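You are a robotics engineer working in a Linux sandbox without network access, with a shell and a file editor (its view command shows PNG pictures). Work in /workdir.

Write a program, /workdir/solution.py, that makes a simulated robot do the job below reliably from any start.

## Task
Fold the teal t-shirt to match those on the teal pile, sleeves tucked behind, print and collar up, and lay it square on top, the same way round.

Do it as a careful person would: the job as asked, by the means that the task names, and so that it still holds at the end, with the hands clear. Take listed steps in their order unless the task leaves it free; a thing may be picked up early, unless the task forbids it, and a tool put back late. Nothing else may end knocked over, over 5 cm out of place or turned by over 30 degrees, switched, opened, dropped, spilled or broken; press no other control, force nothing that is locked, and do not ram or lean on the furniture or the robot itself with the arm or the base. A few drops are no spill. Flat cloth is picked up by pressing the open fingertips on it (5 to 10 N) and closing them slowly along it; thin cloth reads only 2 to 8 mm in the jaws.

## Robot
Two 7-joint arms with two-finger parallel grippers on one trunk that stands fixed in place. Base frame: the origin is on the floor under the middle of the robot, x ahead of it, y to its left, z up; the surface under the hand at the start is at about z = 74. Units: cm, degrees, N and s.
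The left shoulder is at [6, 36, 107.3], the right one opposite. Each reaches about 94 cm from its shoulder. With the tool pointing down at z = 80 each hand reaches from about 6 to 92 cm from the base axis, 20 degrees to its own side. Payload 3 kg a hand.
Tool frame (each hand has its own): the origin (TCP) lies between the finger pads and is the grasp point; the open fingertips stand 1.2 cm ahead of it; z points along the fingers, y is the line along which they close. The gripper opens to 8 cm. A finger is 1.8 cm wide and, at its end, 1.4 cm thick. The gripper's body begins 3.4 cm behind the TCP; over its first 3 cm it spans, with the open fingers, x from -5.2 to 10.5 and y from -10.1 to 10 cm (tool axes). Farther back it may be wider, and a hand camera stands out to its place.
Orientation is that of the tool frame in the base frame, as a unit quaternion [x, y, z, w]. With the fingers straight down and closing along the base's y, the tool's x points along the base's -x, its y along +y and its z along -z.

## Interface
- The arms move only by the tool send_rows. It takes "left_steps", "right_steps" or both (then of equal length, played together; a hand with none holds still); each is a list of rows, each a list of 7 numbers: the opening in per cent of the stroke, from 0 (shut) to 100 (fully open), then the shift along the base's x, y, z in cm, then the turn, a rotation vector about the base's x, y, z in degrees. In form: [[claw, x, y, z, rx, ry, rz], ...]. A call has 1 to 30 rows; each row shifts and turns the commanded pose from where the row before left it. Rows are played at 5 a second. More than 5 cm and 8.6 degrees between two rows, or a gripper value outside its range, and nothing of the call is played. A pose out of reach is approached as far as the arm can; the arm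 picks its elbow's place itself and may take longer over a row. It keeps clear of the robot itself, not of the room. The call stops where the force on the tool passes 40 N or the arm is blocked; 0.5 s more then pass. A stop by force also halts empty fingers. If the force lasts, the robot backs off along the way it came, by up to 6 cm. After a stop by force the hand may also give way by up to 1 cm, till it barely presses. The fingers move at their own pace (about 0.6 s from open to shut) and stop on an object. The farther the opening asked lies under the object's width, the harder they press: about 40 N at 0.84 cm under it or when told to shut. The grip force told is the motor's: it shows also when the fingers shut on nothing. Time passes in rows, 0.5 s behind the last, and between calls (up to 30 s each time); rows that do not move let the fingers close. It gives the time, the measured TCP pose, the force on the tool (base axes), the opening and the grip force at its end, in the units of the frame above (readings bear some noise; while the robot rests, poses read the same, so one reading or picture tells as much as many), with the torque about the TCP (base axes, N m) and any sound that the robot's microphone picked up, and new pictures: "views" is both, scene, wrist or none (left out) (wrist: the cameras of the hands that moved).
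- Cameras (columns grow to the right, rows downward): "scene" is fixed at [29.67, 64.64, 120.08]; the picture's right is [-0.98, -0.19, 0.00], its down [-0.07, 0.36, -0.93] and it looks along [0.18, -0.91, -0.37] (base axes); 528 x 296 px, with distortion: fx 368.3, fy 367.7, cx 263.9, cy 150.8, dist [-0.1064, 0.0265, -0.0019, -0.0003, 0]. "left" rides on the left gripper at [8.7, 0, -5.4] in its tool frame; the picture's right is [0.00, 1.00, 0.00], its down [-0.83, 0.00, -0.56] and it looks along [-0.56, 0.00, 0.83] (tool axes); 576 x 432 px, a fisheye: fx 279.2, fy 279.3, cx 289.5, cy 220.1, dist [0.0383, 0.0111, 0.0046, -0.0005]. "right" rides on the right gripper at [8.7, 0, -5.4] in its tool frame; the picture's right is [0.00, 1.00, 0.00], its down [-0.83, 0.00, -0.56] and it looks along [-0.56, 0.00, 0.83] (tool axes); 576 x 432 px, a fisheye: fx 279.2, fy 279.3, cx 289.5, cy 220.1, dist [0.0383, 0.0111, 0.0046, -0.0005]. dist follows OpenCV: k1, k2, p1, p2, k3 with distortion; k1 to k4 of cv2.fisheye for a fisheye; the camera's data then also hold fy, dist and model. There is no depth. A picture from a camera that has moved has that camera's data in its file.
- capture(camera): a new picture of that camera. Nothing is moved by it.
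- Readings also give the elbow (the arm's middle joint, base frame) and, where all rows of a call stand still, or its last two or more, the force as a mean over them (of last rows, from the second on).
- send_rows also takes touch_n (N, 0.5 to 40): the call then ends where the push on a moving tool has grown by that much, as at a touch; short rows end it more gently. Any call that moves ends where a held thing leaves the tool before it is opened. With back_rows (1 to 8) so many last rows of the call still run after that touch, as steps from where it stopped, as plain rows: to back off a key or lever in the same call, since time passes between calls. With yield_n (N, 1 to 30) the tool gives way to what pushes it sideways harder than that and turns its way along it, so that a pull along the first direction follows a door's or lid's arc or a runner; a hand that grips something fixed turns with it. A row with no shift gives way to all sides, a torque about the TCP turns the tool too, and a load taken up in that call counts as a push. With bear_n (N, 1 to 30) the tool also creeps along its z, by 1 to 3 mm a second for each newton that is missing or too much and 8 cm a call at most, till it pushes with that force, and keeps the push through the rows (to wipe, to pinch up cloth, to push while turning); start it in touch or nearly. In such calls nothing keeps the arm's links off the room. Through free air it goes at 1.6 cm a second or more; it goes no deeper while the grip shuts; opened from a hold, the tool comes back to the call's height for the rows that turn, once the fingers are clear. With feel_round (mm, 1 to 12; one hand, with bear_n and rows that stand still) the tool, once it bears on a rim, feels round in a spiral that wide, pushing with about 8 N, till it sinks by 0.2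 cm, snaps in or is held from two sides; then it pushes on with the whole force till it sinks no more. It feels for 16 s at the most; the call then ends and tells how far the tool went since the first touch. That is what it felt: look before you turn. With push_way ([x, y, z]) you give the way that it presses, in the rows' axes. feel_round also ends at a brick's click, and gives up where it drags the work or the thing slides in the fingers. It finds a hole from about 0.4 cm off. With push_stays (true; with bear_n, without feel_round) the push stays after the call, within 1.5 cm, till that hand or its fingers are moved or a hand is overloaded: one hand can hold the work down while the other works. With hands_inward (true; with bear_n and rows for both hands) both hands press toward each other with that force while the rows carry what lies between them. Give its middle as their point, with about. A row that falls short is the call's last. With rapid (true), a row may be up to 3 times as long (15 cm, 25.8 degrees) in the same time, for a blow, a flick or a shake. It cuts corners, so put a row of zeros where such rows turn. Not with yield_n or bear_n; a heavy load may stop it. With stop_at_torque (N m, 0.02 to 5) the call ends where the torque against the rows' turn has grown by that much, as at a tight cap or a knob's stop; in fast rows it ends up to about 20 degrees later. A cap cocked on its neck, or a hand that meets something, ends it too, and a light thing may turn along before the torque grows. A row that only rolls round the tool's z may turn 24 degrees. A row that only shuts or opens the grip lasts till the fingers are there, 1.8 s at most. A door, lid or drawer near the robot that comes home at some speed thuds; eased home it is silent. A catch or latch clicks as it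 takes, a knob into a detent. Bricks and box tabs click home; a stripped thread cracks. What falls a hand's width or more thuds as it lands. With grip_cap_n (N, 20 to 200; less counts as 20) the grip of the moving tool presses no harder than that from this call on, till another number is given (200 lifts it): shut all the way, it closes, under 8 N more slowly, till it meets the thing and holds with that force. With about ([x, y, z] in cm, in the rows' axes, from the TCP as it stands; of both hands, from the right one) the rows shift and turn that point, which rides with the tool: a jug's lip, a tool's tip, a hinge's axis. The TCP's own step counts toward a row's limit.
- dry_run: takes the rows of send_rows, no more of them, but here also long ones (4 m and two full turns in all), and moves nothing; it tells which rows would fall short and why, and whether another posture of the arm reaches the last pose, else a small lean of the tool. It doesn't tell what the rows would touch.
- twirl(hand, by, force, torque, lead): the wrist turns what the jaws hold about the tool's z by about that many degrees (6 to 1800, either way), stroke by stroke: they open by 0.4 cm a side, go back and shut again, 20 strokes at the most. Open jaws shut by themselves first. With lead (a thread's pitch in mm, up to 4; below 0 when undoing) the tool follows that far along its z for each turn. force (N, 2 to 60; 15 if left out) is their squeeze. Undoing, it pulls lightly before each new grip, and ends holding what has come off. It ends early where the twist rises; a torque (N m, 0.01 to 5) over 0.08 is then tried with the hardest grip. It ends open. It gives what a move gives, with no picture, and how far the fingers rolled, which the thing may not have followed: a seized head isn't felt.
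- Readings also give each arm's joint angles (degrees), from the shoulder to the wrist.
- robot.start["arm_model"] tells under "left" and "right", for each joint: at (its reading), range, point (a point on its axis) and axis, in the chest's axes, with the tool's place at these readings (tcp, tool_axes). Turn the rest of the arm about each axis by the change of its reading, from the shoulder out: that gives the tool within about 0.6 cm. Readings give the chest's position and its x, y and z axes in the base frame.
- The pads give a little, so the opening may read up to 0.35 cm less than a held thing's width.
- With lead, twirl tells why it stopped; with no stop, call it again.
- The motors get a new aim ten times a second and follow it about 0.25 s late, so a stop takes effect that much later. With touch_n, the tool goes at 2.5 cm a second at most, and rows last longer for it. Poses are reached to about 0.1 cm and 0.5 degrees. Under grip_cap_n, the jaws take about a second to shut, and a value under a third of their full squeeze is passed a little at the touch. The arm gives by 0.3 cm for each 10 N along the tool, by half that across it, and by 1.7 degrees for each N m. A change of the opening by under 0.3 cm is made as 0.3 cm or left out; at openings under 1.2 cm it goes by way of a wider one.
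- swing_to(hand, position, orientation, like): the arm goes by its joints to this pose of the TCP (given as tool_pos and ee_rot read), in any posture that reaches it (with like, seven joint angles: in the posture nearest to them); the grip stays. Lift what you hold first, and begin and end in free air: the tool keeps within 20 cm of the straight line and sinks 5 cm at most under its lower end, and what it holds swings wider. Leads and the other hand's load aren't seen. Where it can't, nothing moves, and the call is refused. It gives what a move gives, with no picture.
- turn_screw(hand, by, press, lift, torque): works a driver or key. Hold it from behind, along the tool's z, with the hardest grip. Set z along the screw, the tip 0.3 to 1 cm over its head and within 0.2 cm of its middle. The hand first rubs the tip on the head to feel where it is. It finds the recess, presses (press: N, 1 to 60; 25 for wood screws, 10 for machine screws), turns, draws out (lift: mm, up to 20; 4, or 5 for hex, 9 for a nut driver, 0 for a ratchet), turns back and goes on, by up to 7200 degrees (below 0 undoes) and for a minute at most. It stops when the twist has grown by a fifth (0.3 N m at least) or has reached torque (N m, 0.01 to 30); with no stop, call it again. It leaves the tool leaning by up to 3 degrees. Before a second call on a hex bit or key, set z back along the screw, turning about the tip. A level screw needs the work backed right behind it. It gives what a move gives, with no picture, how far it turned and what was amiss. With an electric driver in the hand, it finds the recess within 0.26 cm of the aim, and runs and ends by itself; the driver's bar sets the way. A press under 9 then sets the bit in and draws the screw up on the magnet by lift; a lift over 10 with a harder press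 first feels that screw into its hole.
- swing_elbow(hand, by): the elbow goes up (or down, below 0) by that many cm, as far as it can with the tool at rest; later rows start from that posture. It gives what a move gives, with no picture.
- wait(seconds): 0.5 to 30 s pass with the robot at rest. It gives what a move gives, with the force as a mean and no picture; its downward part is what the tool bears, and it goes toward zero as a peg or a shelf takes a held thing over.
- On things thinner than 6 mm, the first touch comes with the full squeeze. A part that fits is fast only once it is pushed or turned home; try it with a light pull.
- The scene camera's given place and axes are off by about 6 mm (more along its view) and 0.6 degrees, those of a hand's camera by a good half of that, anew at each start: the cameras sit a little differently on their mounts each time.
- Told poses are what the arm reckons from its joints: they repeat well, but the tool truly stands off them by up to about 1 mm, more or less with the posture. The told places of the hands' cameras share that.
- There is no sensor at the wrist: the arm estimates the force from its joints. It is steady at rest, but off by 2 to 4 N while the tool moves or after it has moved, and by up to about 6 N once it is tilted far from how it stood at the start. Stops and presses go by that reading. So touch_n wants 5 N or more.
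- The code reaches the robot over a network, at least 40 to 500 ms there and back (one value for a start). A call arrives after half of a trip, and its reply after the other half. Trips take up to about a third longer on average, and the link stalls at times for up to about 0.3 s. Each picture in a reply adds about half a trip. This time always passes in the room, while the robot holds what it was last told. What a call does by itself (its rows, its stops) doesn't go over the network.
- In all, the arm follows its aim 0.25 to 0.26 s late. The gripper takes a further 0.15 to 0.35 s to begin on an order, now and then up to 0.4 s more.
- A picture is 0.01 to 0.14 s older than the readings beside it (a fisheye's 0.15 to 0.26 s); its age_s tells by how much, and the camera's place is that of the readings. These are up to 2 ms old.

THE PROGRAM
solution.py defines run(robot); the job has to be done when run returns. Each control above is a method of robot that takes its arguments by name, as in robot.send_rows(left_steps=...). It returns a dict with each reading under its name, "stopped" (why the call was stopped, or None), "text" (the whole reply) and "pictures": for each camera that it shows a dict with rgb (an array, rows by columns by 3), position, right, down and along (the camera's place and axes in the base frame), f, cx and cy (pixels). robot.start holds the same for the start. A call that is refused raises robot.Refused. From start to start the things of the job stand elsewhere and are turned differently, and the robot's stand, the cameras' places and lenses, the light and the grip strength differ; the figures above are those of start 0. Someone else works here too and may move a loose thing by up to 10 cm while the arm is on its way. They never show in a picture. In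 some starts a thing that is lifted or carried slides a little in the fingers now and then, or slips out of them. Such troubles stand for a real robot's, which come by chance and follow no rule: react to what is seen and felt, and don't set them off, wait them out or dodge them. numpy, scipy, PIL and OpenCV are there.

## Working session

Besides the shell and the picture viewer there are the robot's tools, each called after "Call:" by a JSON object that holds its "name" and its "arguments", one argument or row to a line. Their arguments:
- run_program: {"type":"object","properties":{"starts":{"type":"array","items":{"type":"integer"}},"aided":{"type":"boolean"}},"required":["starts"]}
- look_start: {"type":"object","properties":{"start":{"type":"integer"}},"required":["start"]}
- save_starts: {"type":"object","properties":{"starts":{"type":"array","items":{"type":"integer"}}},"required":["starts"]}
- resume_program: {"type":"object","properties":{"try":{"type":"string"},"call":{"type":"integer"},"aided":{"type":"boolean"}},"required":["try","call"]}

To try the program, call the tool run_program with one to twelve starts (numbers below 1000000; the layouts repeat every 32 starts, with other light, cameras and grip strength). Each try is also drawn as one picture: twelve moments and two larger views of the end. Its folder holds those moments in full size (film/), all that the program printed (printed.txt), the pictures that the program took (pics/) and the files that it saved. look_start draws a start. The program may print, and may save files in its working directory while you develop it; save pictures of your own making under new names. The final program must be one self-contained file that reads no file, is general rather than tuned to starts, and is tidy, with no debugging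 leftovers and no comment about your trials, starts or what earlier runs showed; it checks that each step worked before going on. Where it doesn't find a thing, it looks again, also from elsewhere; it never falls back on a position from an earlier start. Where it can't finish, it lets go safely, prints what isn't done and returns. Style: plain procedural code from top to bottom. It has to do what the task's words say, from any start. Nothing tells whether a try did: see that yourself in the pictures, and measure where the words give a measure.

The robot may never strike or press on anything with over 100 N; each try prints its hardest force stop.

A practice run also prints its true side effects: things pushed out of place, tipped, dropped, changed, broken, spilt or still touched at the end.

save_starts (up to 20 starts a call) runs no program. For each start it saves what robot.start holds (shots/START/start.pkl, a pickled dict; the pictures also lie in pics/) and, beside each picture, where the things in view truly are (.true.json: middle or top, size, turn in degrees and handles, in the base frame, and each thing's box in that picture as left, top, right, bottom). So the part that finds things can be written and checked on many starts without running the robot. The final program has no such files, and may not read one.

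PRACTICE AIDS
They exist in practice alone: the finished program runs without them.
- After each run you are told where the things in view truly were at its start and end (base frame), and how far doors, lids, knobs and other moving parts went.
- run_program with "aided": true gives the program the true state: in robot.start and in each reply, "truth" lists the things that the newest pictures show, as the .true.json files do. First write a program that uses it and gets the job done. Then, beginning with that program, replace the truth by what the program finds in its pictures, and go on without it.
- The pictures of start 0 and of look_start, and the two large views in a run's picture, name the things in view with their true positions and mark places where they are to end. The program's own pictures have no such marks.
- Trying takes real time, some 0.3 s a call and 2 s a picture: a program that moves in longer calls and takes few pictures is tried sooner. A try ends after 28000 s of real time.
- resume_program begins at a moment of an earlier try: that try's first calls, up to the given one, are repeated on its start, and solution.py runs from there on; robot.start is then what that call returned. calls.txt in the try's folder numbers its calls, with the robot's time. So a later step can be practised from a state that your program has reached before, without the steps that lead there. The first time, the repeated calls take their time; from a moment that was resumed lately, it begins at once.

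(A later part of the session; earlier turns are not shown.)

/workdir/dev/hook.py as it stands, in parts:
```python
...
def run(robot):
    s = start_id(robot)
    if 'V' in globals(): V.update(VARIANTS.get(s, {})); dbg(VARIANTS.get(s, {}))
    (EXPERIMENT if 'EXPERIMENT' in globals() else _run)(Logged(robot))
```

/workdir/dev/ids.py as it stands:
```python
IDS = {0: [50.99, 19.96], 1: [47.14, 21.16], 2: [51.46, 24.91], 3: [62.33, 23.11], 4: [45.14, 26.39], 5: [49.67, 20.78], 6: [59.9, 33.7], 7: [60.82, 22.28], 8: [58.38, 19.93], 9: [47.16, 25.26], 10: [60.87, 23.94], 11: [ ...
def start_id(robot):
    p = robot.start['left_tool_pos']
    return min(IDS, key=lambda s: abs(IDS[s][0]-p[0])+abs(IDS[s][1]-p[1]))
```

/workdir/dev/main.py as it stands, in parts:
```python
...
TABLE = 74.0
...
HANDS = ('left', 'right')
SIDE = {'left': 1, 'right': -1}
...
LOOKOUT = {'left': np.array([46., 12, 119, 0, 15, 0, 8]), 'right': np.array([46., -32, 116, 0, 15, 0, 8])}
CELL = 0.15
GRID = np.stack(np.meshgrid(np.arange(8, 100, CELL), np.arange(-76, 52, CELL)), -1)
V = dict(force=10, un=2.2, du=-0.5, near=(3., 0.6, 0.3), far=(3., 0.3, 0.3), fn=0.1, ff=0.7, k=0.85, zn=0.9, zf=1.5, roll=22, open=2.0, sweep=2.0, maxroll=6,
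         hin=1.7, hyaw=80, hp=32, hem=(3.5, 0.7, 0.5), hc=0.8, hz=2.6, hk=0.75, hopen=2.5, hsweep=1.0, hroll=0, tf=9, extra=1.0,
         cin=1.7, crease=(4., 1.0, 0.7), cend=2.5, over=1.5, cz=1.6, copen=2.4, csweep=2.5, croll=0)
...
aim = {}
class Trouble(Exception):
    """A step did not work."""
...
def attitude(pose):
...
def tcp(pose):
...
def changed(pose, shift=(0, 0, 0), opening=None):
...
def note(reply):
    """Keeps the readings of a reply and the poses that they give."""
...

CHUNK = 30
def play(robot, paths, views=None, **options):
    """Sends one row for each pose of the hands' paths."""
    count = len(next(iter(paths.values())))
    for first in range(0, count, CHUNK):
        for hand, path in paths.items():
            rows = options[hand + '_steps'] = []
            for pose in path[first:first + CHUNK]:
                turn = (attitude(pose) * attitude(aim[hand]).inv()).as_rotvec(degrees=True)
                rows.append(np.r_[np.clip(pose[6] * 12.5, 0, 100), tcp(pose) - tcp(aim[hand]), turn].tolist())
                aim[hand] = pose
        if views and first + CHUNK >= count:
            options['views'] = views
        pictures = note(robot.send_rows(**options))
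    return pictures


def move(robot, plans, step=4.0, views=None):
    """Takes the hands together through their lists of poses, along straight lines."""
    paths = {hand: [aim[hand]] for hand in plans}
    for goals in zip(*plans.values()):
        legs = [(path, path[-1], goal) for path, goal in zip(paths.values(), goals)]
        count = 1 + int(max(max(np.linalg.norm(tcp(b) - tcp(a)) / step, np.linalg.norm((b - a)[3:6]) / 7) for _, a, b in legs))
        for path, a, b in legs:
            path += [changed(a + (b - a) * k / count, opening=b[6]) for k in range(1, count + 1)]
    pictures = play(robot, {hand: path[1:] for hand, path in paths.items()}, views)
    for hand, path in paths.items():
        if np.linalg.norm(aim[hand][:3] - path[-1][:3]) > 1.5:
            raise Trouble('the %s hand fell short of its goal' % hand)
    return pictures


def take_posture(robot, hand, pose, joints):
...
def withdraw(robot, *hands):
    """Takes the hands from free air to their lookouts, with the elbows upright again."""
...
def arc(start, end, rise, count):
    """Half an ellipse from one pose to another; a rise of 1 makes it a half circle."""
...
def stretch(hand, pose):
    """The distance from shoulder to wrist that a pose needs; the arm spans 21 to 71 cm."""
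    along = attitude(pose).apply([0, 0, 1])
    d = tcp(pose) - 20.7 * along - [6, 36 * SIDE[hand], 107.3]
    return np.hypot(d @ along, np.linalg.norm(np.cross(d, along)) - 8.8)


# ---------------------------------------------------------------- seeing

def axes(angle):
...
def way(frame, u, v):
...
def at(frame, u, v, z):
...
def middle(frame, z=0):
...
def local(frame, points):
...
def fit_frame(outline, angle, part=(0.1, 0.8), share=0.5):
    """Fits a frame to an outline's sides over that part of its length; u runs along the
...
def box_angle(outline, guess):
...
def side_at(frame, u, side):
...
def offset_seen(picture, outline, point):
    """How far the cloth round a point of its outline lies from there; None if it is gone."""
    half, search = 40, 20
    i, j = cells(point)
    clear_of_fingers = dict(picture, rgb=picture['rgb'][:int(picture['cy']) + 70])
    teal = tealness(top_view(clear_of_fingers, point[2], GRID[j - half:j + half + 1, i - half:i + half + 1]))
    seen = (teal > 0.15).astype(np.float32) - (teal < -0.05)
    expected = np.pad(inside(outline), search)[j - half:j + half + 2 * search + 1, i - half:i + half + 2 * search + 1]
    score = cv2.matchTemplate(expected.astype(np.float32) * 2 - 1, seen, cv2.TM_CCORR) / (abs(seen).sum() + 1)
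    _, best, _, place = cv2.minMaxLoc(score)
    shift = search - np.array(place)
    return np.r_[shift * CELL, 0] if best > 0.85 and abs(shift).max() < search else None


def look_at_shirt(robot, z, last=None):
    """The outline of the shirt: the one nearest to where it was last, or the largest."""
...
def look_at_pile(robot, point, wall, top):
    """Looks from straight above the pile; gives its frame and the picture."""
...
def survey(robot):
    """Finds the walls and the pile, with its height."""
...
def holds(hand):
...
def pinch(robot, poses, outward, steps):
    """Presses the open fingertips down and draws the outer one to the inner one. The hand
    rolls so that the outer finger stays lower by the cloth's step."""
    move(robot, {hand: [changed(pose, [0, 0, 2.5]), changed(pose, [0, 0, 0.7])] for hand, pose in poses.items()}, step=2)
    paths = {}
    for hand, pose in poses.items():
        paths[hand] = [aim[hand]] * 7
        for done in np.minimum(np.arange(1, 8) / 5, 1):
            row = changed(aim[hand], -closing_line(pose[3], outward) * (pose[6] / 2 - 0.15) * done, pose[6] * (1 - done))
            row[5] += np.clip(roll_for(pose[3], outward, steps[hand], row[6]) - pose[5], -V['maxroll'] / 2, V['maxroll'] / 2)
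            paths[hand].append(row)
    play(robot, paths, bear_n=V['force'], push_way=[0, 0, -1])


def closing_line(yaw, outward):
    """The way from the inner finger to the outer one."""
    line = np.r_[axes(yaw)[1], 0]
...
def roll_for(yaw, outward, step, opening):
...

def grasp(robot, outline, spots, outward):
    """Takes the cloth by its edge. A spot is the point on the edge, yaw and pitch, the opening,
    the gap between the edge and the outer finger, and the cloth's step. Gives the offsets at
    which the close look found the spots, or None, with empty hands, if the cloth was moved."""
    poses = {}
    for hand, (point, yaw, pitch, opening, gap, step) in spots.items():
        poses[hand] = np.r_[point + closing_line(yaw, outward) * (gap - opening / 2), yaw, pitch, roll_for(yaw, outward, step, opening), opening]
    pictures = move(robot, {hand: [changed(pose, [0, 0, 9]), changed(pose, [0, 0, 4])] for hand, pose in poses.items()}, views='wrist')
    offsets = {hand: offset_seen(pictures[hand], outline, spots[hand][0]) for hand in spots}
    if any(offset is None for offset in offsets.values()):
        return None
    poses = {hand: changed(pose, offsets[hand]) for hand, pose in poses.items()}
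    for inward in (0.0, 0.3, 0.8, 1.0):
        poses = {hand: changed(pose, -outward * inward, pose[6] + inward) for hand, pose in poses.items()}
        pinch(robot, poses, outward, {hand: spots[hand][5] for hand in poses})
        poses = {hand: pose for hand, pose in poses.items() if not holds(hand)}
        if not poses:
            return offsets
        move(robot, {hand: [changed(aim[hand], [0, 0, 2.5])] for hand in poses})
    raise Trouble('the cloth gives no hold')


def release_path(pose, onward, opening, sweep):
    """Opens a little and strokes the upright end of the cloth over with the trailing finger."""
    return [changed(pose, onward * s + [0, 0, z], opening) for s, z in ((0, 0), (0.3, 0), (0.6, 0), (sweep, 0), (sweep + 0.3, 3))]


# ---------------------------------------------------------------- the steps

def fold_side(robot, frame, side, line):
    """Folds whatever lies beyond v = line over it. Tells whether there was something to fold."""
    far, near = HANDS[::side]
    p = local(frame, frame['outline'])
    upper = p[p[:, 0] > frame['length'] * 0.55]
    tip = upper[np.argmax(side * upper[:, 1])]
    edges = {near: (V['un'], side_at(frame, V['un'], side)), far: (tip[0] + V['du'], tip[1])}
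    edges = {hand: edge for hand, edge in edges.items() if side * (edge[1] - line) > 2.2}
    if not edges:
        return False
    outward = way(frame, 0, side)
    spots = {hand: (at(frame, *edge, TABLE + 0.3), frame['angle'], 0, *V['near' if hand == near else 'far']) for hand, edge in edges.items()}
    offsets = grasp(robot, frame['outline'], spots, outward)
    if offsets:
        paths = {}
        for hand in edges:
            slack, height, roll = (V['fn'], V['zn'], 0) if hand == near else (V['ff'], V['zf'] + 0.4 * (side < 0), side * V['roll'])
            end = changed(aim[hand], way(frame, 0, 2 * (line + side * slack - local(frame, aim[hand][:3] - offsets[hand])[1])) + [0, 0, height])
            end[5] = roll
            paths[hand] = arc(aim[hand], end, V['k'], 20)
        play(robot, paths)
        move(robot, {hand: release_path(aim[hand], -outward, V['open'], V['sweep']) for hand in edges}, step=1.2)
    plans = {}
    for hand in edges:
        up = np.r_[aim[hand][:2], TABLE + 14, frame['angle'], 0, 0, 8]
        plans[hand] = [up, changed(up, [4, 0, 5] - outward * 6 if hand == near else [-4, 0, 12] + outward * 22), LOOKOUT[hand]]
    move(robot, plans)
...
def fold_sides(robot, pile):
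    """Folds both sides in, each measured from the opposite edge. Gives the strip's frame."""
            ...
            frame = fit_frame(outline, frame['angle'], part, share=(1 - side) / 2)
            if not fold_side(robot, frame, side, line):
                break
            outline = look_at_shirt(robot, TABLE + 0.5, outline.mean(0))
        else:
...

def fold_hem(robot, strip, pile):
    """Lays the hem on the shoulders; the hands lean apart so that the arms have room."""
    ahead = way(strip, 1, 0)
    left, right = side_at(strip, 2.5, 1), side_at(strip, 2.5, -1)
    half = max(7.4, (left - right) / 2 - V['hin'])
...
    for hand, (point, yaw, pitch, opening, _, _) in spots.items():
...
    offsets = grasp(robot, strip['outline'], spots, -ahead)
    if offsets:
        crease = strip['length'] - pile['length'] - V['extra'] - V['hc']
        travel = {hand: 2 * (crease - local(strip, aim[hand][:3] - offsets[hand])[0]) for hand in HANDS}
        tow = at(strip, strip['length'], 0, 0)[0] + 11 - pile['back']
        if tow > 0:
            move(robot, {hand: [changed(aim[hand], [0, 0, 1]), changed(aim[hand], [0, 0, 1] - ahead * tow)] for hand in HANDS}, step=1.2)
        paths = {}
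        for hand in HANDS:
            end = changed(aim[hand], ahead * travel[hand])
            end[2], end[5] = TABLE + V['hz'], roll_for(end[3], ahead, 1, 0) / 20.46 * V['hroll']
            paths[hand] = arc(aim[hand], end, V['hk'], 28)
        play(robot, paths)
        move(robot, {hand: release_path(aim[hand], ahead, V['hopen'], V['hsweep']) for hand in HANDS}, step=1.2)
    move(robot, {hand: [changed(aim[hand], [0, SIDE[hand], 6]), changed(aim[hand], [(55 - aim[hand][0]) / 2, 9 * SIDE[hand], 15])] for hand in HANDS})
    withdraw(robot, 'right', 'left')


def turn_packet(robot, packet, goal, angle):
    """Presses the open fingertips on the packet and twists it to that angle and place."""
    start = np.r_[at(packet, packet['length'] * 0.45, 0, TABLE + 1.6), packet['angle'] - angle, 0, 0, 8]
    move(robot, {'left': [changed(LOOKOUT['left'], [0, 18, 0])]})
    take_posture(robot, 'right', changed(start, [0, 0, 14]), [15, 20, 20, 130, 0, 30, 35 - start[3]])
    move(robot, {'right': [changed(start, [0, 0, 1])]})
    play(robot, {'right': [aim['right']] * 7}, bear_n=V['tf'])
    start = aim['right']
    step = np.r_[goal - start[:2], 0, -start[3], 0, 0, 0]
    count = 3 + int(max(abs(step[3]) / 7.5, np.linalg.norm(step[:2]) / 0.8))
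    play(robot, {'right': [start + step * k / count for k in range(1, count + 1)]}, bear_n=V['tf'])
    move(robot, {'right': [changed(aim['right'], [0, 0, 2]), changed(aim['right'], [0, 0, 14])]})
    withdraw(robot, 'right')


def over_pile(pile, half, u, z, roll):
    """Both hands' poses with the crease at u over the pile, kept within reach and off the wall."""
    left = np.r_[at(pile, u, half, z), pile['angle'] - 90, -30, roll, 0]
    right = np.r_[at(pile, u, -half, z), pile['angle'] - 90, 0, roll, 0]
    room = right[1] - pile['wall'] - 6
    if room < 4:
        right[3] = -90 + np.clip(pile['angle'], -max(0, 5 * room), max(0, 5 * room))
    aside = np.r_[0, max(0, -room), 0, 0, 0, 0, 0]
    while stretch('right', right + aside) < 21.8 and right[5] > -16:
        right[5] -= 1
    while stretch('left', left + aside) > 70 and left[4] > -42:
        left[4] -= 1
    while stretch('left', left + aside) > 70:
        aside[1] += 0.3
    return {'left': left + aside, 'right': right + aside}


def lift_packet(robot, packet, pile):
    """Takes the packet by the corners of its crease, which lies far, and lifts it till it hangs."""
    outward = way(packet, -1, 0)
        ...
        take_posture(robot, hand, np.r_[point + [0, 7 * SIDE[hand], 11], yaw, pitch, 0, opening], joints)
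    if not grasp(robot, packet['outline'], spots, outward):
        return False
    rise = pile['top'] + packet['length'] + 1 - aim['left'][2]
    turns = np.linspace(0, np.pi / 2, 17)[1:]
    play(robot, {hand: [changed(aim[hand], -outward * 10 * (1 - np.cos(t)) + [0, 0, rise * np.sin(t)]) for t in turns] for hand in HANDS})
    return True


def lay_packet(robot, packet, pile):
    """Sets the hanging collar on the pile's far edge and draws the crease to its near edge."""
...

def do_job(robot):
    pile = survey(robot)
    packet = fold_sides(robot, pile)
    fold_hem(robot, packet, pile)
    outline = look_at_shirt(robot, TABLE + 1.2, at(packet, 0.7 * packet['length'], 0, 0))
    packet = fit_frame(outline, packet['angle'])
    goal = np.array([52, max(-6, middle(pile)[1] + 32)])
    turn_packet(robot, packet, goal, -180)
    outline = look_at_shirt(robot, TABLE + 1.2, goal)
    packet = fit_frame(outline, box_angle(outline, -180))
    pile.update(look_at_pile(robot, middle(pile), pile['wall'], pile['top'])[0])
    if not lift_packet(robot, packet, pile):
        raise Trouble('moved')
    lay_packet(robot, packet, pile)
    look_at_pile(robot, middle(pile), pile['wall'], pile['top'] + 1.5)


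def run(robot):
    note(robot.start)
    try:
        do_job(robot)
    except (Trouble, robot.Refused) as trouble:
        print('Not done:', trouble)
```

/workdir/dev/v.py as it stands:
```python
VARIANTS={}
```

View /workdir/pics/m.png

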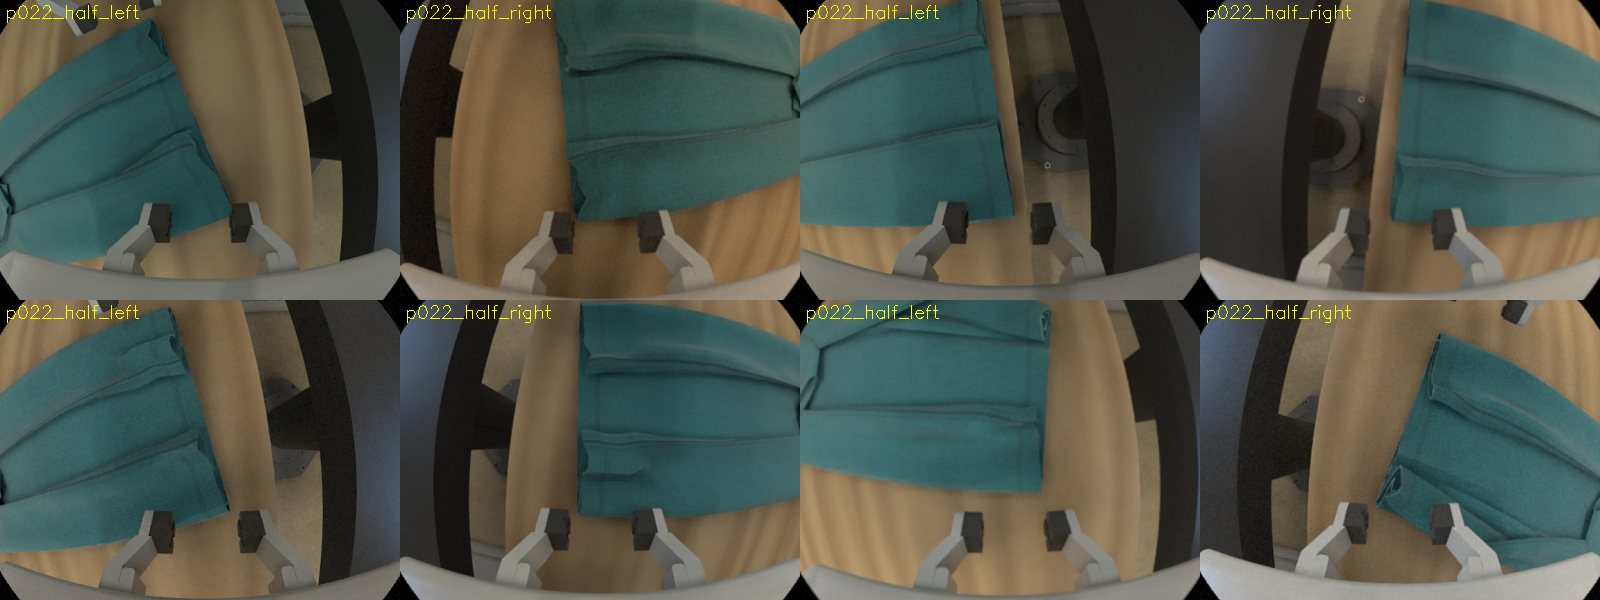

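View /workdir/runs/012_start5/film.png

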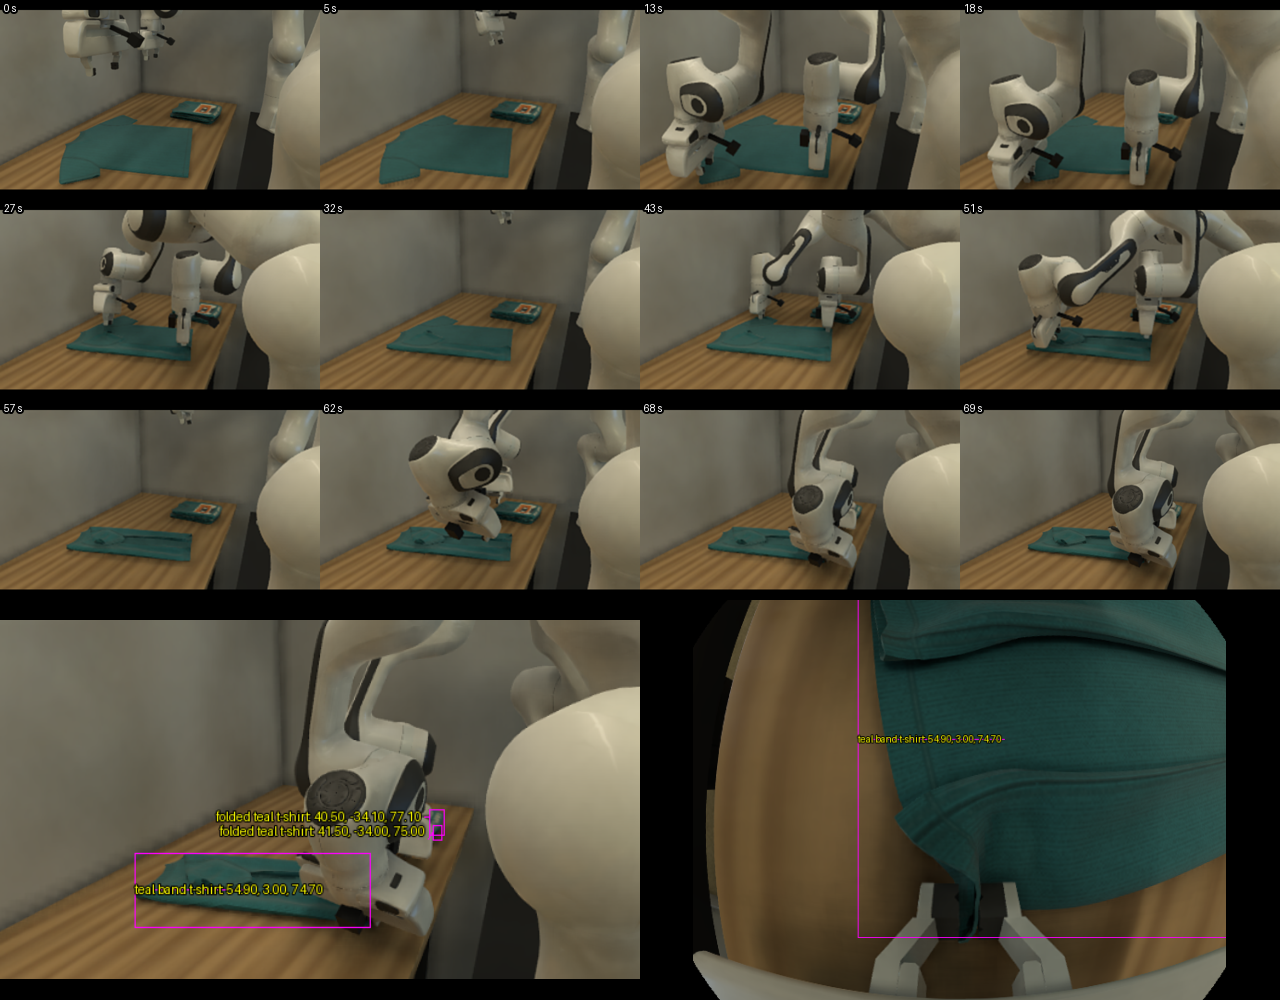

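```bash
cd /workdir/dev; python3 - <<'E'
s=open('main.py').read()
def rep(a,b):
    global s
    assert s.count(a)==1,(s.count(a),a)
    s=s.replace(a,b)
def body(name,new):
    global s
    i=s.index('def %s('%name); j=s.find('\n\n\n',i)
    s=s[:i]+new.strip('\n')+(s[j:] if j>0 else '\n')
rep('CHUNK = 30\n','')
body('play','''
def play(robot, paths, views=None, **options):
    """Sends one row for each pose of the hands' paths. For pictures the hands first come to rest."""
    paths = {hand: path + path[-1:] * (3 if views else 0) for hand, path in paths.items()}
    count = len(next(iter(paths.values())))
    for first in range(0, count, 30):
        for hand, path in paths.items():
            rows = options[hand + '_steps'] = []
            for pose in path[first:first + 30]:
                turn = (attitude(pose) * attitude(aim[hand]).inv()).as_rotvec(degrees=True)
                rows.append(np.r_[np.clip(pose[6] * 12.5, 0, 100), tcp(pose) - tcp(aim[hand]), turn].tolist())
                aim[hand] = pose
        if views and first + 30 >= count:
            options['views'] = views
        goals = dict(aim)
        pictures = note(robot.send_rows(**options))
        for hand in paths:
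            if np.linalg.norm((aim[hand] - goals[hand])[:2 if 'bear_n' in options else 3]) > 2:
                raise Trouble('the %s hand fell short of its goal' % hand)
    return pictures
''')
rep('''    pictures = play(robot, {hand: path[1:] for hand, path in paths.items()}, views)
    for hand, path in paths.items():
        if np.linalg.norm(aim[hand][:3] - path[-1][:3]) > 1.5:
            raise Trouble('the %s hand fell short of its goal' % hand)
    return pictures
''','''    return play(robot, {hand: path[1:] for hand, path in paths.items()}, views)
''')
rep('''# ---------------------------------------------------------------- seeing''','''def within_reach(hand, pose, *leans):
    """Changes the pose by steps of those leans (yaw, pitch, roll) till the arm can take it."""
    steps = [sign * np.r_[0, 0, 0, lean, 0] for lean in leans for sign in (1, -1)]
    for _ in range(30):
        if stretch(hand, pose) > SPAN[1]:
            pose = min((pose + step for step in steps), key=lambda p: stretch(hand, p))
    return pose


# ---------------------------------------------------------------- seeing''')
rep('''that a pose needs; the arm spans 21 to 71 cm."""''','''that a pose needs."""''')
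rep("CELL = 0.15\n","SPAN = (21.8, 69.8)\nCELL = 0.15\n")
rep('''    _, best, _, place = cv2.minMaxLoc(score)
''','''    _, best, _, place = cv2.minMaxLoc(score - 0.0004 * np.hypot(*np.mgrid[-search:search + 1, -search:search + 1]))
''')
rep("best > 0.85 and","best > 0.82 and")
rep('''    play(robot, paths, bear_n=V['force'], push_way=[0, 0, -1])
''','''    try:
        play(robot, paths, bear_n=V['force'], push_way=[0, 0, -1])
    except Trouble:
        play(robot, {hand: [changed(aim[hand], opening=0)] * 3 for hand in poses})
''')
body('grasp','''
def grasp(robot, outline, spots, outward):
    """Takes the cloth by its edge. A spot is the point on the edge, yaw and pitch, the opening,
    the gap between the edge and the outer finger, and the cloth's step. Gives the offsets at
    which a close look found the spots."""
    poses, hovers = {}, {}
    for hand, (point, yaw, pitch, opening, gap, step) in spots.items():
        pose = np.r_[point + closing_line(yaw, outward) * (gap - opening / 2), yaw, pitch, roll_for(yaw, outward, step, opening), opening]
        poses[hand] = within_reach(hand, pose, (2, 0, 0), (0, 1, 0))
        hovers[hand] = changed(poses[hand], attitude(poses[hand]).apply([0, 0, -4.5]))
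    pictures = move(robot, {hand: [changed(pose, [0, 0, 5]), pose] for hand, pose in hovers.items()}, views='wrist')
    offsets = {hand: offset_seen(pictures[hand], outline, spots[hand][0]) for hand in spots}
    if any(offset is None for offset in offsets.values()):
        raise Trouble('the shirt no longer lies where it was seen')
    if np.linalg.norm(np.ptp([pose[:2] for pose in poses.values()], axis=0)) < 20:
        offsets = dict.fromkeys(spots, np.mean(list(offsets.values()), axis=0))
    poses = {hand: changed(pose, offsets[hand]) for hand, pose in poses.items()}
    for inward in (0.0, 0.3, 0.8, 1.0):
        poses = {hand: changed(pose, -outward * inward, pose[6] + inward) for hand, pose in poses.items()}
        pinch(robot, poses, outward, {hand: spots[hand][5] for hand in poses})
        poses = {hand: pose for hand, pose in poses.items() if not holds(hand)}
        if not poses:
            return offsets
        move(robot, {hand: [changed(aim[hand], [0, 0, 2.5])] for hand in poses})
    raise Trouble('the cloth gives no hold')


def let_go(robot):
    """Lowers whatever is held, opens the hands and takes them back to their lookouts."""
    holding = [hand for hand in HANDS if holds(hand) and aim[hand][6] == 0]
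    if holding:
        drop = max(0, min(aim[hand][2] - TABLE - (12 if aim[hand][1] < -18 else 3) for hand in holding))
        move(robot, {hand: [changed(aim[hand], [0, 0, -drop])] for hand in holding}, step=2)
    play(robot, {hand: [changed(aim[hand], opening=max(3, aim[hand][6]))] * 3 for hand in HANDS})
    apart = np.sign(aim['left'][1] - aim['right'][1]) * 4
    move(robot, {hand: [changed(aim[hand], [0, apart * (hand == 'left'), max(0, TABLE + 18 - aim[hand][2])])] for hand in HANDS})
    withdraw(robot, *sorted(HANDS, key=lambda hand: -SIDE[hand] * aim[hand][1]))


def attempt(robot, step, *arguments):
    """Tells whether the step ran through; if not, the hands are empty and back at their lookouts."""
    try:
        step(robot, *arguments)
        return True
    except (Trouble, robot.Refused) as trouble:
        print('Looking again:', trouble)
        let_go(robot)
        return False
''')
body('fold_side','''
def overhang(frame, side, line):
    """For each hand, the point (u, v) of the side's edge that it has to fold over v = line."""
    far, near = HANDS[::side]
    p = local(frame, frame['outline'])
    upper = p[p[:, 0] > frame['length'] * 0.55]
    tip = upper[np.argmax(side * upper[:, 1])]
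    edges = {near: (V['un'], side_at(frame, V['un'], side)), far: (tip[0] + V['du'], tip[1])}
    return {hand: edge for hand, edge in edges.items() if side * (edge[1] - line) > 2.2}


def fold_side(robot, frame, side, line, edges):
    """Folds a side over v = line: one hand takes the hem's corner, the other the sleeve's tip."""
    near = HANDS[::side][1]
    outward = way(frame, 0, side)
    spots = {hand: (at(frame, *edge, TABLE + 0.3), frame['angle'], 0, *V['near' if hand == near else 'far']) for hand, edge in edges.items()}
    offsets = grasp(robot, frame['outline'], spots, outward)
    paths = {}
    for hand in edges:
        slack, height, roll = (V['fn'], V['zn'], 0) if hand == near else (V['ff'], V['zf'] + 0.4 * (side < 0), side * V['roll'])
        end = changed(aim[hand], way(frame, 0, 2 * (line + side * slack - local(frame, aim[hand][:3] - offsets[hand])[1])) + [0, 0, height])
        end[3:6] = frame['angle'], 0, roll
        end[3:6] = within_reach(hand, changed(end, -outward * (V['sweep'] + 0.3)), (0, 1.6, 0), (0, 0, 1))[3:6]
        paths[hand] = arc(aim[hand], end, V['k'], 20)
    play(robot, paths)
    move(robot, {hand: release_path(aim[hand], -outward, V['open'], V['sweep']) for hand in edges}, step=1.2)
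    plans = {}
    for hand in edges:
        up = np.r_[aim[hand][:2], TABLE + 14, aim[hand][3:6], 8]
        aside = np.r_[up[:3] + ([4, 0, 5] - outward * 6 if hand == near else [-4, 0, 12] + outward * 22), frame['angle'], 0, 0, 8]
        plans[hand] = [up, aside, LOOKOUT[hand]]
    move(robot, plans)
''')
rep('''            if not fold_side(robot, frame, side, line):
                break
''','''            edges = overhang(frame, side, line)
            if not edges:
                break
            attempt(robot, fold_side, frame, side, line, edges)
''')
body('fold_hem','''
def fold_hem(robot, strip, pile):
    """Lays the hem on the shoulders; the hands lean apart so that the arms have room."""
    ahead = way(strip, 1, 0)
    left, right = side_at(strip, 2.5, 1), side_at(strip, 2.5, -1)
    half = max(7.1, (left - right) / 2 - V['hin'])
    spots = {hand: (at(strip, 0, (left + right) / 2 + SIDE[hand] * half, TABLE + 0.6), V['hyaw'] * SIDE[hand], V['hp'], *V['hem']) for hand in HANDS}
    for hand, (point, yaw, pitch, opening, _, _) in spots.items():
        take_posture(robot, hand, np.r_[point + way(strip, 10, 7 * SIDE[hand]) + [0, 0, 11], yaw, pitch, 0, opening], [45, 20, 0, 145, 90, 20, 15])
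    offsets = grasp(robot, strip['outline'], spots, -ahead)
    crease = strip['length'] - pile['length'] - V['extra'] - V['hc']
    travel = {hand: 2 * (crease - local(strip, aim[hand][:3] - offsets[hand])[0]) for hand in HANDS}
    tow = at(strip, strip['length'], 0, 0)[0] + 11 - pile['back']
    if tow > 0:
        move(robot, {hand: [changed(aim[hand], [0, 0, 1]), changed(aim[hand], [0, 0, 1] - ahead * tow)] for hand in HANDS}, step=1.2)
    paths = {}
    for hand in HANDS:
        end = changed(aim[hand], ahead * travel[hand])
        end[2], end[5] = TABLE + V['hz'], -SIDE[hand] * V['hroll']
        end[3:6] = within_reach(hand, changed(end, ahead * (V['hsweep'] + 0.3)), (0, 0, 1))[3:6]
        paths[hand] = arc(aim[hand], end, V['hk'], 28)
    play(robot, paths)
    move(robot, {hand: release_path(aim[hand], ahead, V['hopen'], V['hsweep']) for hand in HANDS}, step=1.2)
    move(robot, {hand: [changed(aim[hand], [0, SIDE[hand], 6]), changed(aim[hand], [(55 - aim[hand][0]) / 2, 9 * SIDE[hand], 15])] for hand in HANDS})
    withdraw(robot, 'right', 'left')


def fold_in_half(robot, strip, pile):
    """Gives the packet's frame, with its origin on the crease."""
    for _ in range(4):
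        attempt(robot, fold_hem, strip, pile)
        frame = fit_frame(look_at_shirt(robot, TABLE + 1.2, at(strip, 0.65 * strip['length'], 0, 0)), strip['angle'])
        if frame['length'] < pile['length'] + 6:
            return frame
        if frame['length'] < strip['length'] - 5:
            break
        strip = frame
    raise Trouble('the hem does not lie on the shoulders')
''')
rep("def turn_packet(robot, packet, goal, angle):\n    \"\"\"Presses the open fingertips on the packet and twists it to that angle and place.\"\"\"",
    "def turn_packet(robot, packet, goal):\n    \"\"\"Presses the open fingertips on the packet and twists it to the goal, with its crease far.\"\"\"")
rep("packet['angle'] - angle, 0, 0, 8]","packet['angle'] + 180, 0, 0, 8]")
rep("def over_pile(",'''def look_at_packet(robot, last, angle):
    outline = look_at_shirt(robot, TABLE + 1.2, last)
    return fit_frame(outline, box_angle(outline, angle))


def turn_round(robot, packet, pile):
    """Gives the packet's frame once it lies beside the pile with its crease far."""
    goal = np.array([52, max(-6, middle(pile)[1] + 32)])
    for _ in range(4):
        if abs(packet['angle'] + 180) < 15 and np.linalg.norm(middle(packet)[:2] - goal) < 7:
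            return packet
        if attempt(robot, turn_packet, packet, goal):
            packet = look_at_packet(robot, goal, -180)
        else:
            packet = look_at_packet(robot, middle(packet), packet['angle'])
    raise Trouble('the folded shirt does not turn round')


def over_pile(''')
body('over_pile','''
def over_pile(pile, half, u, z, roll):
    """Both hands' poses with the crease at u over the pile, kept within reach and off the wall."""
    left = np.r_[at(pile, u, half, z), pile['angle'] - 90, -30, roll, 0]
    right = np.r_[at(pile, u, -half, z), pile['angle'] - 90, 0, roll, 0]
    room = right[1] - pile['wall'] - 6
    if room < 4:
        right[3] = -90 + np.clip(pile['angle'], -max(0, 5 * room), max(0, 5 * room))
    aside = np.r_[0.0, max(0, -room), 0, 0, 0, 0, 0]
    for _ in range(40):
        if stretch('right', right + aside) < SPAN[0] and right[5] > -16:
            right[5] -= 1
        if stretch('left', left + aside) > SPAN[1]:
            if left[4] > -44:
                left[4] -= 1
            else:
                aside[1] += 0.2
    return {'left': left + aside, 'right': right + aside}
''')
rep('''    if not grasp(robot, packet['outline'], spots, outward):
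        return False
''','''    grasp(robot, packet['outline'], spots, outward)
''')
rep('''for t in turns] for hand in HANDS})
    return True
''','''for t in turns] for hand in HANDS})
    if not all(holds(hand) for hand in HANDS):
        raise Trouble('the folded shirt slipped out of the fingers')
''')
body('do_job','''
def do_job(robot):
    pile = survey(robot)
    strip = fold_sides(robot, pile)
    packet = fold_in_half(robot, strip, pile)
    for _ in range(3):
        packet = turn_round(robot, packet, pile)
        pile.update(look_at_pile(robot, middle(pile), pile['wall'], pile['top'])[0])
        if attempt(robot, lift_packet, packet, pile):
            break
        packet = look_at_packet(robot, middle(packet), packet['angle'])
    else:
        raise Trouble('the folded shirt cannot be lifted')
    lay_packet(robot, packet, pile)
    look_at_pile(robot, middle(pile), pile['wall'], pile['top'] + 1.5)
''')
body('run','''
def run(robot):
    note(robot.start)
    try:
        do_job(robot)
    except (Trouble, robot.Refused) as trouble:
        print('Not done, the shirt does not lie folded on the pile:', trouble)
        try:
            let_go(robot)
        except (Trouble, robot.Refused) as trouble:
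            print('The hands could not be taken back:', trouble)
''')
rep("hin=1.7","hin=2.1")
assert 'while ' not in s.replace('while the','')
open('main.py','w').write(s)
h=open('hook.py').read()
h=h.replace("    s = start_id(robot)\n","    import faulthandler; faulthandler.dump_traceback_later(2100, exit=True, file=open('watchdog.txt', 'w'))\n    s = start_id(robot)\n")
open('hook.py','w').write(h)
E
cat > t_op.py <<'E'
from main import *
import json
for (px,py,pa,wall) in ((43.9,-39.9,11,-59.3),(51.9,-34.7,-16,-54.2),(40.5,-34.1,-2,-59.3),(42.8,-37,-24,-59.3),(52,-49.9,10,-64.3),(50.7,-40.5,25,-59.3),(38.8,-37,4,-59.2),(47.7,-47.4,18,-64.3)):
    pile=dict(origin=np.array([px,py])-10.6*axes(pa)[0],angle=pa,length=21.2,wall=wall)
    print(px,py,pa,end=': ')
    for u,z,r in ((22.7,101.5,15),(12,88,7),(2.5,79.8,0),(-0.3,79.8,0)):
        P=over_pile(pile,7.5,u,z,r); print('| L p%.0f s%.1f dy%.1f R y%.0f r%.0f s%.1f'%(P['left'][4],stretch('left',P['left']),P['left'][1]-at(pile,u,7.5,z)[1],P['right'][3]+90,P['right'][5],stretch('right',P['right'])),end=' ')
    print()
for l in open('../runs/012_start4/log.jsonl'):
    d=json.loads(l)
    if d['n'] in (7,8,9,16,17):
        d['stopped']=None; note(d); print(d['n'],[(round(stretch(h,aim[h]),1),d[h+'_joint angles'][3]) for h in HANDS])
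E
timeout 60 python3 t_op.py
```

```text
43.9 -39.9 11: | L p-30 s63.1 dy0.0 R y11 r15 s40.4 | L p-30 s59.5 dy0.0 R y11 r7 s31.1 | L p-30 s58.7 dy0.0 R y11 r0 s25.7 | L p-30 s58.2 dy0.0 R y11 r0 s23.5 
51.9 -34.7 -16: | L p-44 s69.7 dy0.8 R y-15 r15 s44.0 | L p-30 s64.3 dy0.0 R y-16 r7 s34.3 | L p-30 s59.1 dy0.0 R y-16 r0 s28.0 | L p-30 s56.9 dy0.0 R y-16 r0 s25.3 
40.5 -34.1 -2: | L p-30 s59.9 dy0.0 R y-2 r15 s35.1 | L p-30 s54.3 dy0.0 R y-2 r7 s24.7 | L p-30 s51.6 dy0.0 R y-2 r-9 s21.8 | L p-30 s50.4 dy0.0 R y-2 r-16 s21.8 
42.8 -37 -24: | L p-33 s69.7 dy0.0 R y-24 r15 s35.0 | L p-30 s62.3 dy0.0 R y-24 r7 s24.7 | L p-30 s56.9 dy0.0 R y-24 r-9 s21.9 | L p-30 s54.6 dy0.0 R y-24 r-16 s21.8 
52 -49.9 10: | L p-44 s69.7 dy4.6 R y10 r15 s49.1 | L p-44 s69.7 dy0.4 R y6 r7 s41.8 | L p-34 s69.8 dy0.4 R y0 r0 s36.8 | L p-30 s69.3 dy0.9 R y0 r0 s34.5 
50.7 -40.5 25: | L p-30 s64.7 dy0.0 R y25 r15 s47.7 | L p-30 s62.8 dy0.0 R y25 r7 s39.5 | L p-30 s63.5 dy0.0 R y13 r0 s34.8 | L p-30 s63.5 dy0.0 R y7 r0 s32.9 
38.8 -37 4: | L p-30 s59.6 dy0.0 R y4 r15 s34.6 | L p-30 s55.2 dy0.0 R y4 r7 s24.5 | L p-30 s53.7 dy0.0 R y4 r-10 s22.1 | L p-30 s52.9 dy0.0 R y4 r-16 s21.7 
47.7 -47.4 18: | L p-31 s69.6 dy0.0 R y18 r15 s46.2 | L p-30 s67.5 dy0.0 R y18 r7 s38.1 | L p-30 s67.6 dy0.0 R y6 r0 s33.6 | L p-30 s67.4 dy0.0 R y2 r0 s31.8 
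7 [(np.float64(62.9), 85.1), (np.float64(71.1), 43.9)]
8 [(np.float64(63.0), 84.5), (np.float64(71.1), 44.2)]
9 [(np.float64(63.3), 82.9), (np.float64(59.7), 94.4)]
16 [(np.float64(32.5), 153.1), (np.float64(71.9), 25.2)]
17 [(np.float64(32.2), 153.5), (np.float64(71.9), 27.1)]
```

```bash
cd /workdir/dev; python3 - <<'E'
s=open('main.py').read()
a='''            if left[4] > -44:
                left[4] -= 1
            else:
'''
b='''            if left[4] > -40:
                left[4] -= 1
            elif left[5] < roll + 14:
                left[5] += 1
            else:
'''
assert a in s
s=s.replace(a,b).replace("SPAN = (21.8, 69.8)","SPAN = (21.8, 70.6)")
open('main.py','w').write(s)
E
timeout 60 python3 t_op.py | sed -n '2p;5p'; python3 -m pyflakes main.py 2>/dev/null; cat main.py ids.py v.py hook.py > ../solution.py
```

```text
51.9 -34.7 -16: | L p-40 s70.4 dy0.0 R y-15 r15 s44.1 | L p-30 s64.3 dy0.0 R y-16 r7 s34.3 | L p-30 s59.1 dy0.0 R y-16 r0 s28.0 | L p-30 s56.9 dy0.0 R y-16 r0 s25.3 
52 -49.9 10: | L p-40 s70.7 dy3.2 R y10 r15 s49.5 | L p-40 s70.5 dy0.0 R y6 r7 s42.0 | L p-30 s70.5 dy0.4 R y0 r0 s36.8 | L p-30 s69.3 dy0.9 R y0 r0 s34.5 
```

Call:
{"name": "run_program", "arguments": {
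  "starts": [4,0,12,13,8,5,1,10]
}}

```text
start 4: the program ran to its end; ended at 171 s after 54 calls; force stops 1, the hardest at 40 N; side effects: none; picture: runs/013_start4/film.png
truly, at the start (base frame, cm): teal band t-shirt middle [59.2, 11.0, 74.2], its own corners (two of the hem, then the upper outer ends) [[32.1, 2.1, 74.2], [42.1, 33.9, 74.2], [77.7, 31.7, 74.3], [62.6, -16.5, 74.3]], the middle of its top edge [78.5, 5.0, 74.2], 100% lying open; folded teal t-shirt middle [51.9, -34.7, 77.1], turned -106.0 degrees; folded teal t-shirt middle [52.9, -34.6, 75.0], turned -109.0 degrees; cleaning caddy middle [50.5, 54.0, 75.3], turned -90.0 degrees
truly, at the end (base frame, cm): teal band t-shirt middle [50.8, -34.7, 79.4], its own corners (two of the hem, then the upper outer ends) [[64.0, -28.7, 78.8], [58.0, -44.1, 78.6], [56.9, -34.9, 80.1], [54.1, -38.1, 79.1]], the middle of its top edge [60.8, -37.8, 78.3], 30% lying open; folded teal t-shirt middle [51.9, -34.7, 77.1], turned -106.0 degrees; folded teal t-shirt middle [52.9, -34.6, 75.0], turned -109.0 degrees

start 0: the program ran to its end; ended at 168 s after 52 calls; force stops 0; side effects: none; picture: runs/013_start0/film.png
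truly, at the start (base frame, cm): teal band t-shirt middle [52.3, 1.8, 74.2], its own corners (two of the hem, then the upper outer ends) [[31.8, -18.1, 74.2], [27.0, 14.9, 74.2], [60.0, 28.5, 74.3], [67.4, -21.5, 74.3]], the middle of its top edge [72.4, 4.8, 74.2], 100% lying open; folded teal t-shirt middle [47.7, -47.4, 77.1], turned -72.0 degrees; cleaning caddy middle [45.5, 44.0, 75.3], turned -90.0 degrees; folded teal t-shirt middle [48.6, -46.3, 75.0], turned -74.0 degrees
truly, at the end (base frame, cm): teal band t-shirt middle [47.2, -47.6, 79.5], its own corners (two of the hem, then the upper outer ends) [[54.1, -36.8, 78.6], [58.4, -53.5, 78.5], [53.1, -44.2, 80.4], [51.9, -48.8, 79.3]], the middle of its top edge [57.4, -44.3, 78.3], 30% lying open; folded teal t-shirt middle [47.7, -47.4, 77.1], turned -72.0 degrees; folded teal t-shirt middle [48.6, -46.3, 75.0], turned -74.0 degrees

start 12: the program ran to its end; ended at 164 s after 52 calls; force stops 0; side effects: none; picture: runs/013_start12/film.png
truly, at the start (base frame, cm): teal band t-shirt middle [48.7, 5.1, 74.2], its own corners (two of the hem, then the upper outer ends) [[26.1, -12.2, 74.2], [25.1, 21.1, 74.2], [59.4, 30.7, 74.3], [60.9, -19.7, 74.3]], the middle of its top edge [69.0, 5.7, 74.2], 100% lying open; cleaning caddy middle [45.5, 49.0, 75.3], turned -90.0 degrees; folded teal t-shirt middle [43.9, -39.9, 77.1], turned -79.0 degrees; folded teal t-shirt middle [45.0, -38.6, 75.0], turned -82.0 degrees
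truly, at the end (base frame, cm): teal band t-shirt middle [42.6, -41.8, 79.3], its own corners (two of the hem, then the upper outer ends) [[50.0, -33.8, 78.9], [52.7, -48.8, 77.0], [48.9, -38.8, 79.3], [45.9, -43.5, 79.0]], the middle of its top edge [53.9, -40.6, 78.3], 30% lying open; folded teal t-shirt middle [43.9, -39.9, 77.1], turned -79.0 degrees; folded teal t-shirt middle [45.0, -38.6, 75.0], turned -82.0 degrees

start 13: the program ran to its end; ended at 168 s after 52 calls; force stops 0; side effects: none; picture: runs/013_start13/film.png
truly, at the start (base frame, cm): teal band t-shirt middle [53.0, 0.6, 74.2], its own corners (two of the hem, then the upper outer ends) [[29.7, -15.8, 74.2], [30.1, 17.5, 74.2], [64.8, 25.7, 74.3], [64.2, -24.8, 74.3]], the middle of its top edge [73.3, 0.3, 74.2], 100% lying open; cleaning caddy middle [50.6, 44.0, 75.3], turned -90.0 degrees; folded teal t-shirt middle [52.0, -49.9, 77.1], turned -80.0 degrees; folded teal t-shirt middle [53.1, -48.7, 75.0], turned -83.0 degrees
truly, at the end (base frame, cm): teal band t-shirt middle [51.6, -49.7, 79.4], its own corners (two of the hem, then the upper outer ends) [[61.4, -41.1, 78.9], [61.2, -55.1, 78.8], [57.3, -47.3, 80.3], [54.7, -52.0, 78.9]], the middle of its top edge [62.3, -48.5, 78.3], 29% lying open; folded teal t-shirt middle [52.0, -49.9, 77.1], turned -80.0 degrees; folded teal t-shirt middle [53.1, -48.7, 75.0], turned -83.0 degrees

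start 8: the program ran to its end; ended at 157 s after 53 calls; force stops 0; side effects: none; picture: runs/013_start8/film.png
truly, at the start (base frame, cm): teal band t-shirt middle [54.3, 1.5, 74.2], its own corners (two of the hem, then the upper outer ends) [[28.6, -10.9, 74.2], [34.4, 21.9, 74.2], [70.0, 24.4, 74.3], [61.2, -25.4, 74.3]], the middle of its top edge [74.3, -2.0, 74.2], 100% lying open; folded teal t-shirt middle [42.8, -37.0, 77.1], turned -114.0 degrees; folded teal t-shirt middle [43.7, -36.6, 75.0], turned -117.0 degrees; cleaning caddy middle [45.6, 49.0, 75.3], turned -90.0 degrees
truly, at the end (base frame, cm): teal band t-shirt middle [40.1, -38.4, 78.9], its own corners (two of the hem, then the upper outer ends) [[51.9, -35.1, 78.4], [43.7, -49.5, 74.9], [46.3, -41.6, 78.8], [42.5, -42.4, 79.0]], the middle of its top edge [50.0, -44.3, 78.3], 30% lying open; folded teal t-shirt middle [43.4, -36.0, 77.1], turned -115.0 degrees; folded teal t-shirt middle [44.4, -35.6, 75.0], turned -117.0 degrees

start 5: the program ran to its end; ended at 60 s after 22 calls; force stops 0; side effects: none; picture: runs/013_start5/film.png
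truly, at the start (base frame, cm): teal band t-shirt middle [55.9, 3.4, 74.2], its own corners (two of the hem, then the upper outer ends) [[37.6, -18.6, 74.2], [29.3, 13.7, 74.2], [60.7, 30.7, 74.3], [73.3, -18.2, 74.3]], the middle of its top edge [75.5, 8.4, 74.2], 100% lying open; folded teal t-shirt middle [40.5, -34.1, 77.1], turned -92.0 degrees; folded teal t-shirt middle [41.5, -34.0, 75.0], turned -95.0 degrees; cleaning caddy middle [45.6, 49.0, 75.3], turned -90.0 degrees
truly, at the end (base frame, cm): teal band t-shirt middle [55.5, 2.7, 74.7], its own corners (two of the hem, then the upper outer ends) [[34.7, -6.4, 75.4], [33.0, 0.8, 75.7], [66.7, 0.7, 75.6], [65.0, 7.8, 76.2]], the middle of its top edge [74.8, 8.5, 74.2], 57% lying open; folded teal t-shirt middle [40.5, -34.1, 77.1], turned -92.0 degrees; folded teal t-shirt middle [41.5, -34.0, 75.0], turned -95.0 degrees; cleaning caddy middle [45.6, 49.0, 75.3], turned -90.0 degrees
Looking again: the left hand fell short of its goal
Not done, the shirt does not lie folded on the pile: the left hand fell short of its goal
The hands could not be taken back: the left hand fell short of its goal

start 1: the program ran to its end; ended at 59 s after 22 calls; force stops 0; side effects: none; picture: runs/013_start1/film.png
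truly, at the start (base frame, cm): teal band t-shirt middle [57.4, 4.4, 74.2], its own corners (two of the hem, then the upper outer ends) [[32.5, -9.5, 74.2], [36.3, 23.6, 74.2], [71.7, 28.2, 74.3], [66.0, -21.9, 74.3]], the middle of its top edge [77.6, 2.2, 74.2], 100% lying open; folded teal t-shirt middle [50.7, -40.5, 77.1], turned -65.0 degrees; folded teal t-shirt middle [51.4, -39.9, 75.0], turned -67.0 degrees; cleaning caddy middle [45.5, 49.0, 75.3], turned -90.0 degrees
truly, at the end (base frame, cm): teal band t-shirt middle [56.7, 2.4, 74.7], its own corners (two of the hem, then the upper outer ends) [[34.4, 2.2, 75.2], [35.4, 9.1, 75.8], [66.7, -3.8, 75.2], [68.4, 3.4, 76.0]], the middle of its top edge [76.7, 0.4, 74.2], 56% lying open
Looking again: the left hand fell short of its goal
Not done, the shirt does not lie folded on the pile: the left hand fell short of its goal
The hands could not be taken back: the left hand fell short of its goal

start 10: the program ran to its end; ended at 151 s after 53 calls; force stops 0; side effects: none; picture: runs/013_start10/film.png
truly, at the start (base frame, cm): teal band t-shirt middle [53.9, 6.6, 74.2], its own corners (two of the hem, then the upper outer ends) [[27.7, -4.8, 74.2], [34.8, 27.8, 74.2], [70.5, 28.8, 74.3], [59.7, -20.5, 74.3]], the middle of its top edge [73.7, 2.3, 74.2], 100% lying open; folded teal t-shirt middle [38.8, -37.0, 77.1], turned -86.0 degrees; folded teal t-shirt middle [40.0, -36.3, 75.0], turned -89.0 degrees; cleaning caddy middle [45.5, 49.0, 75.3], turned -90.0 degrees
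truly, at the end (base frame, cm): teal band t-shirt middle [37.6, -37.5, 79.3], its own corners (two of the hem, then the upper outer ends) [[48.0, -29.2, 79.0], [48.9, -46.0, 77.9], [42.3, -33.6, 79.2], [41.2, -39.4, 79.0]], the middle of its top edge [48.0, -37.7, 78.3], 29% lying open; folded teal t-shirt middle [38.8, -37.0, 77.1], turned -86.0 degrees; folded teal t-shirt middle [40.0, -36.3, 75.0], turned -89.0 degrees
```

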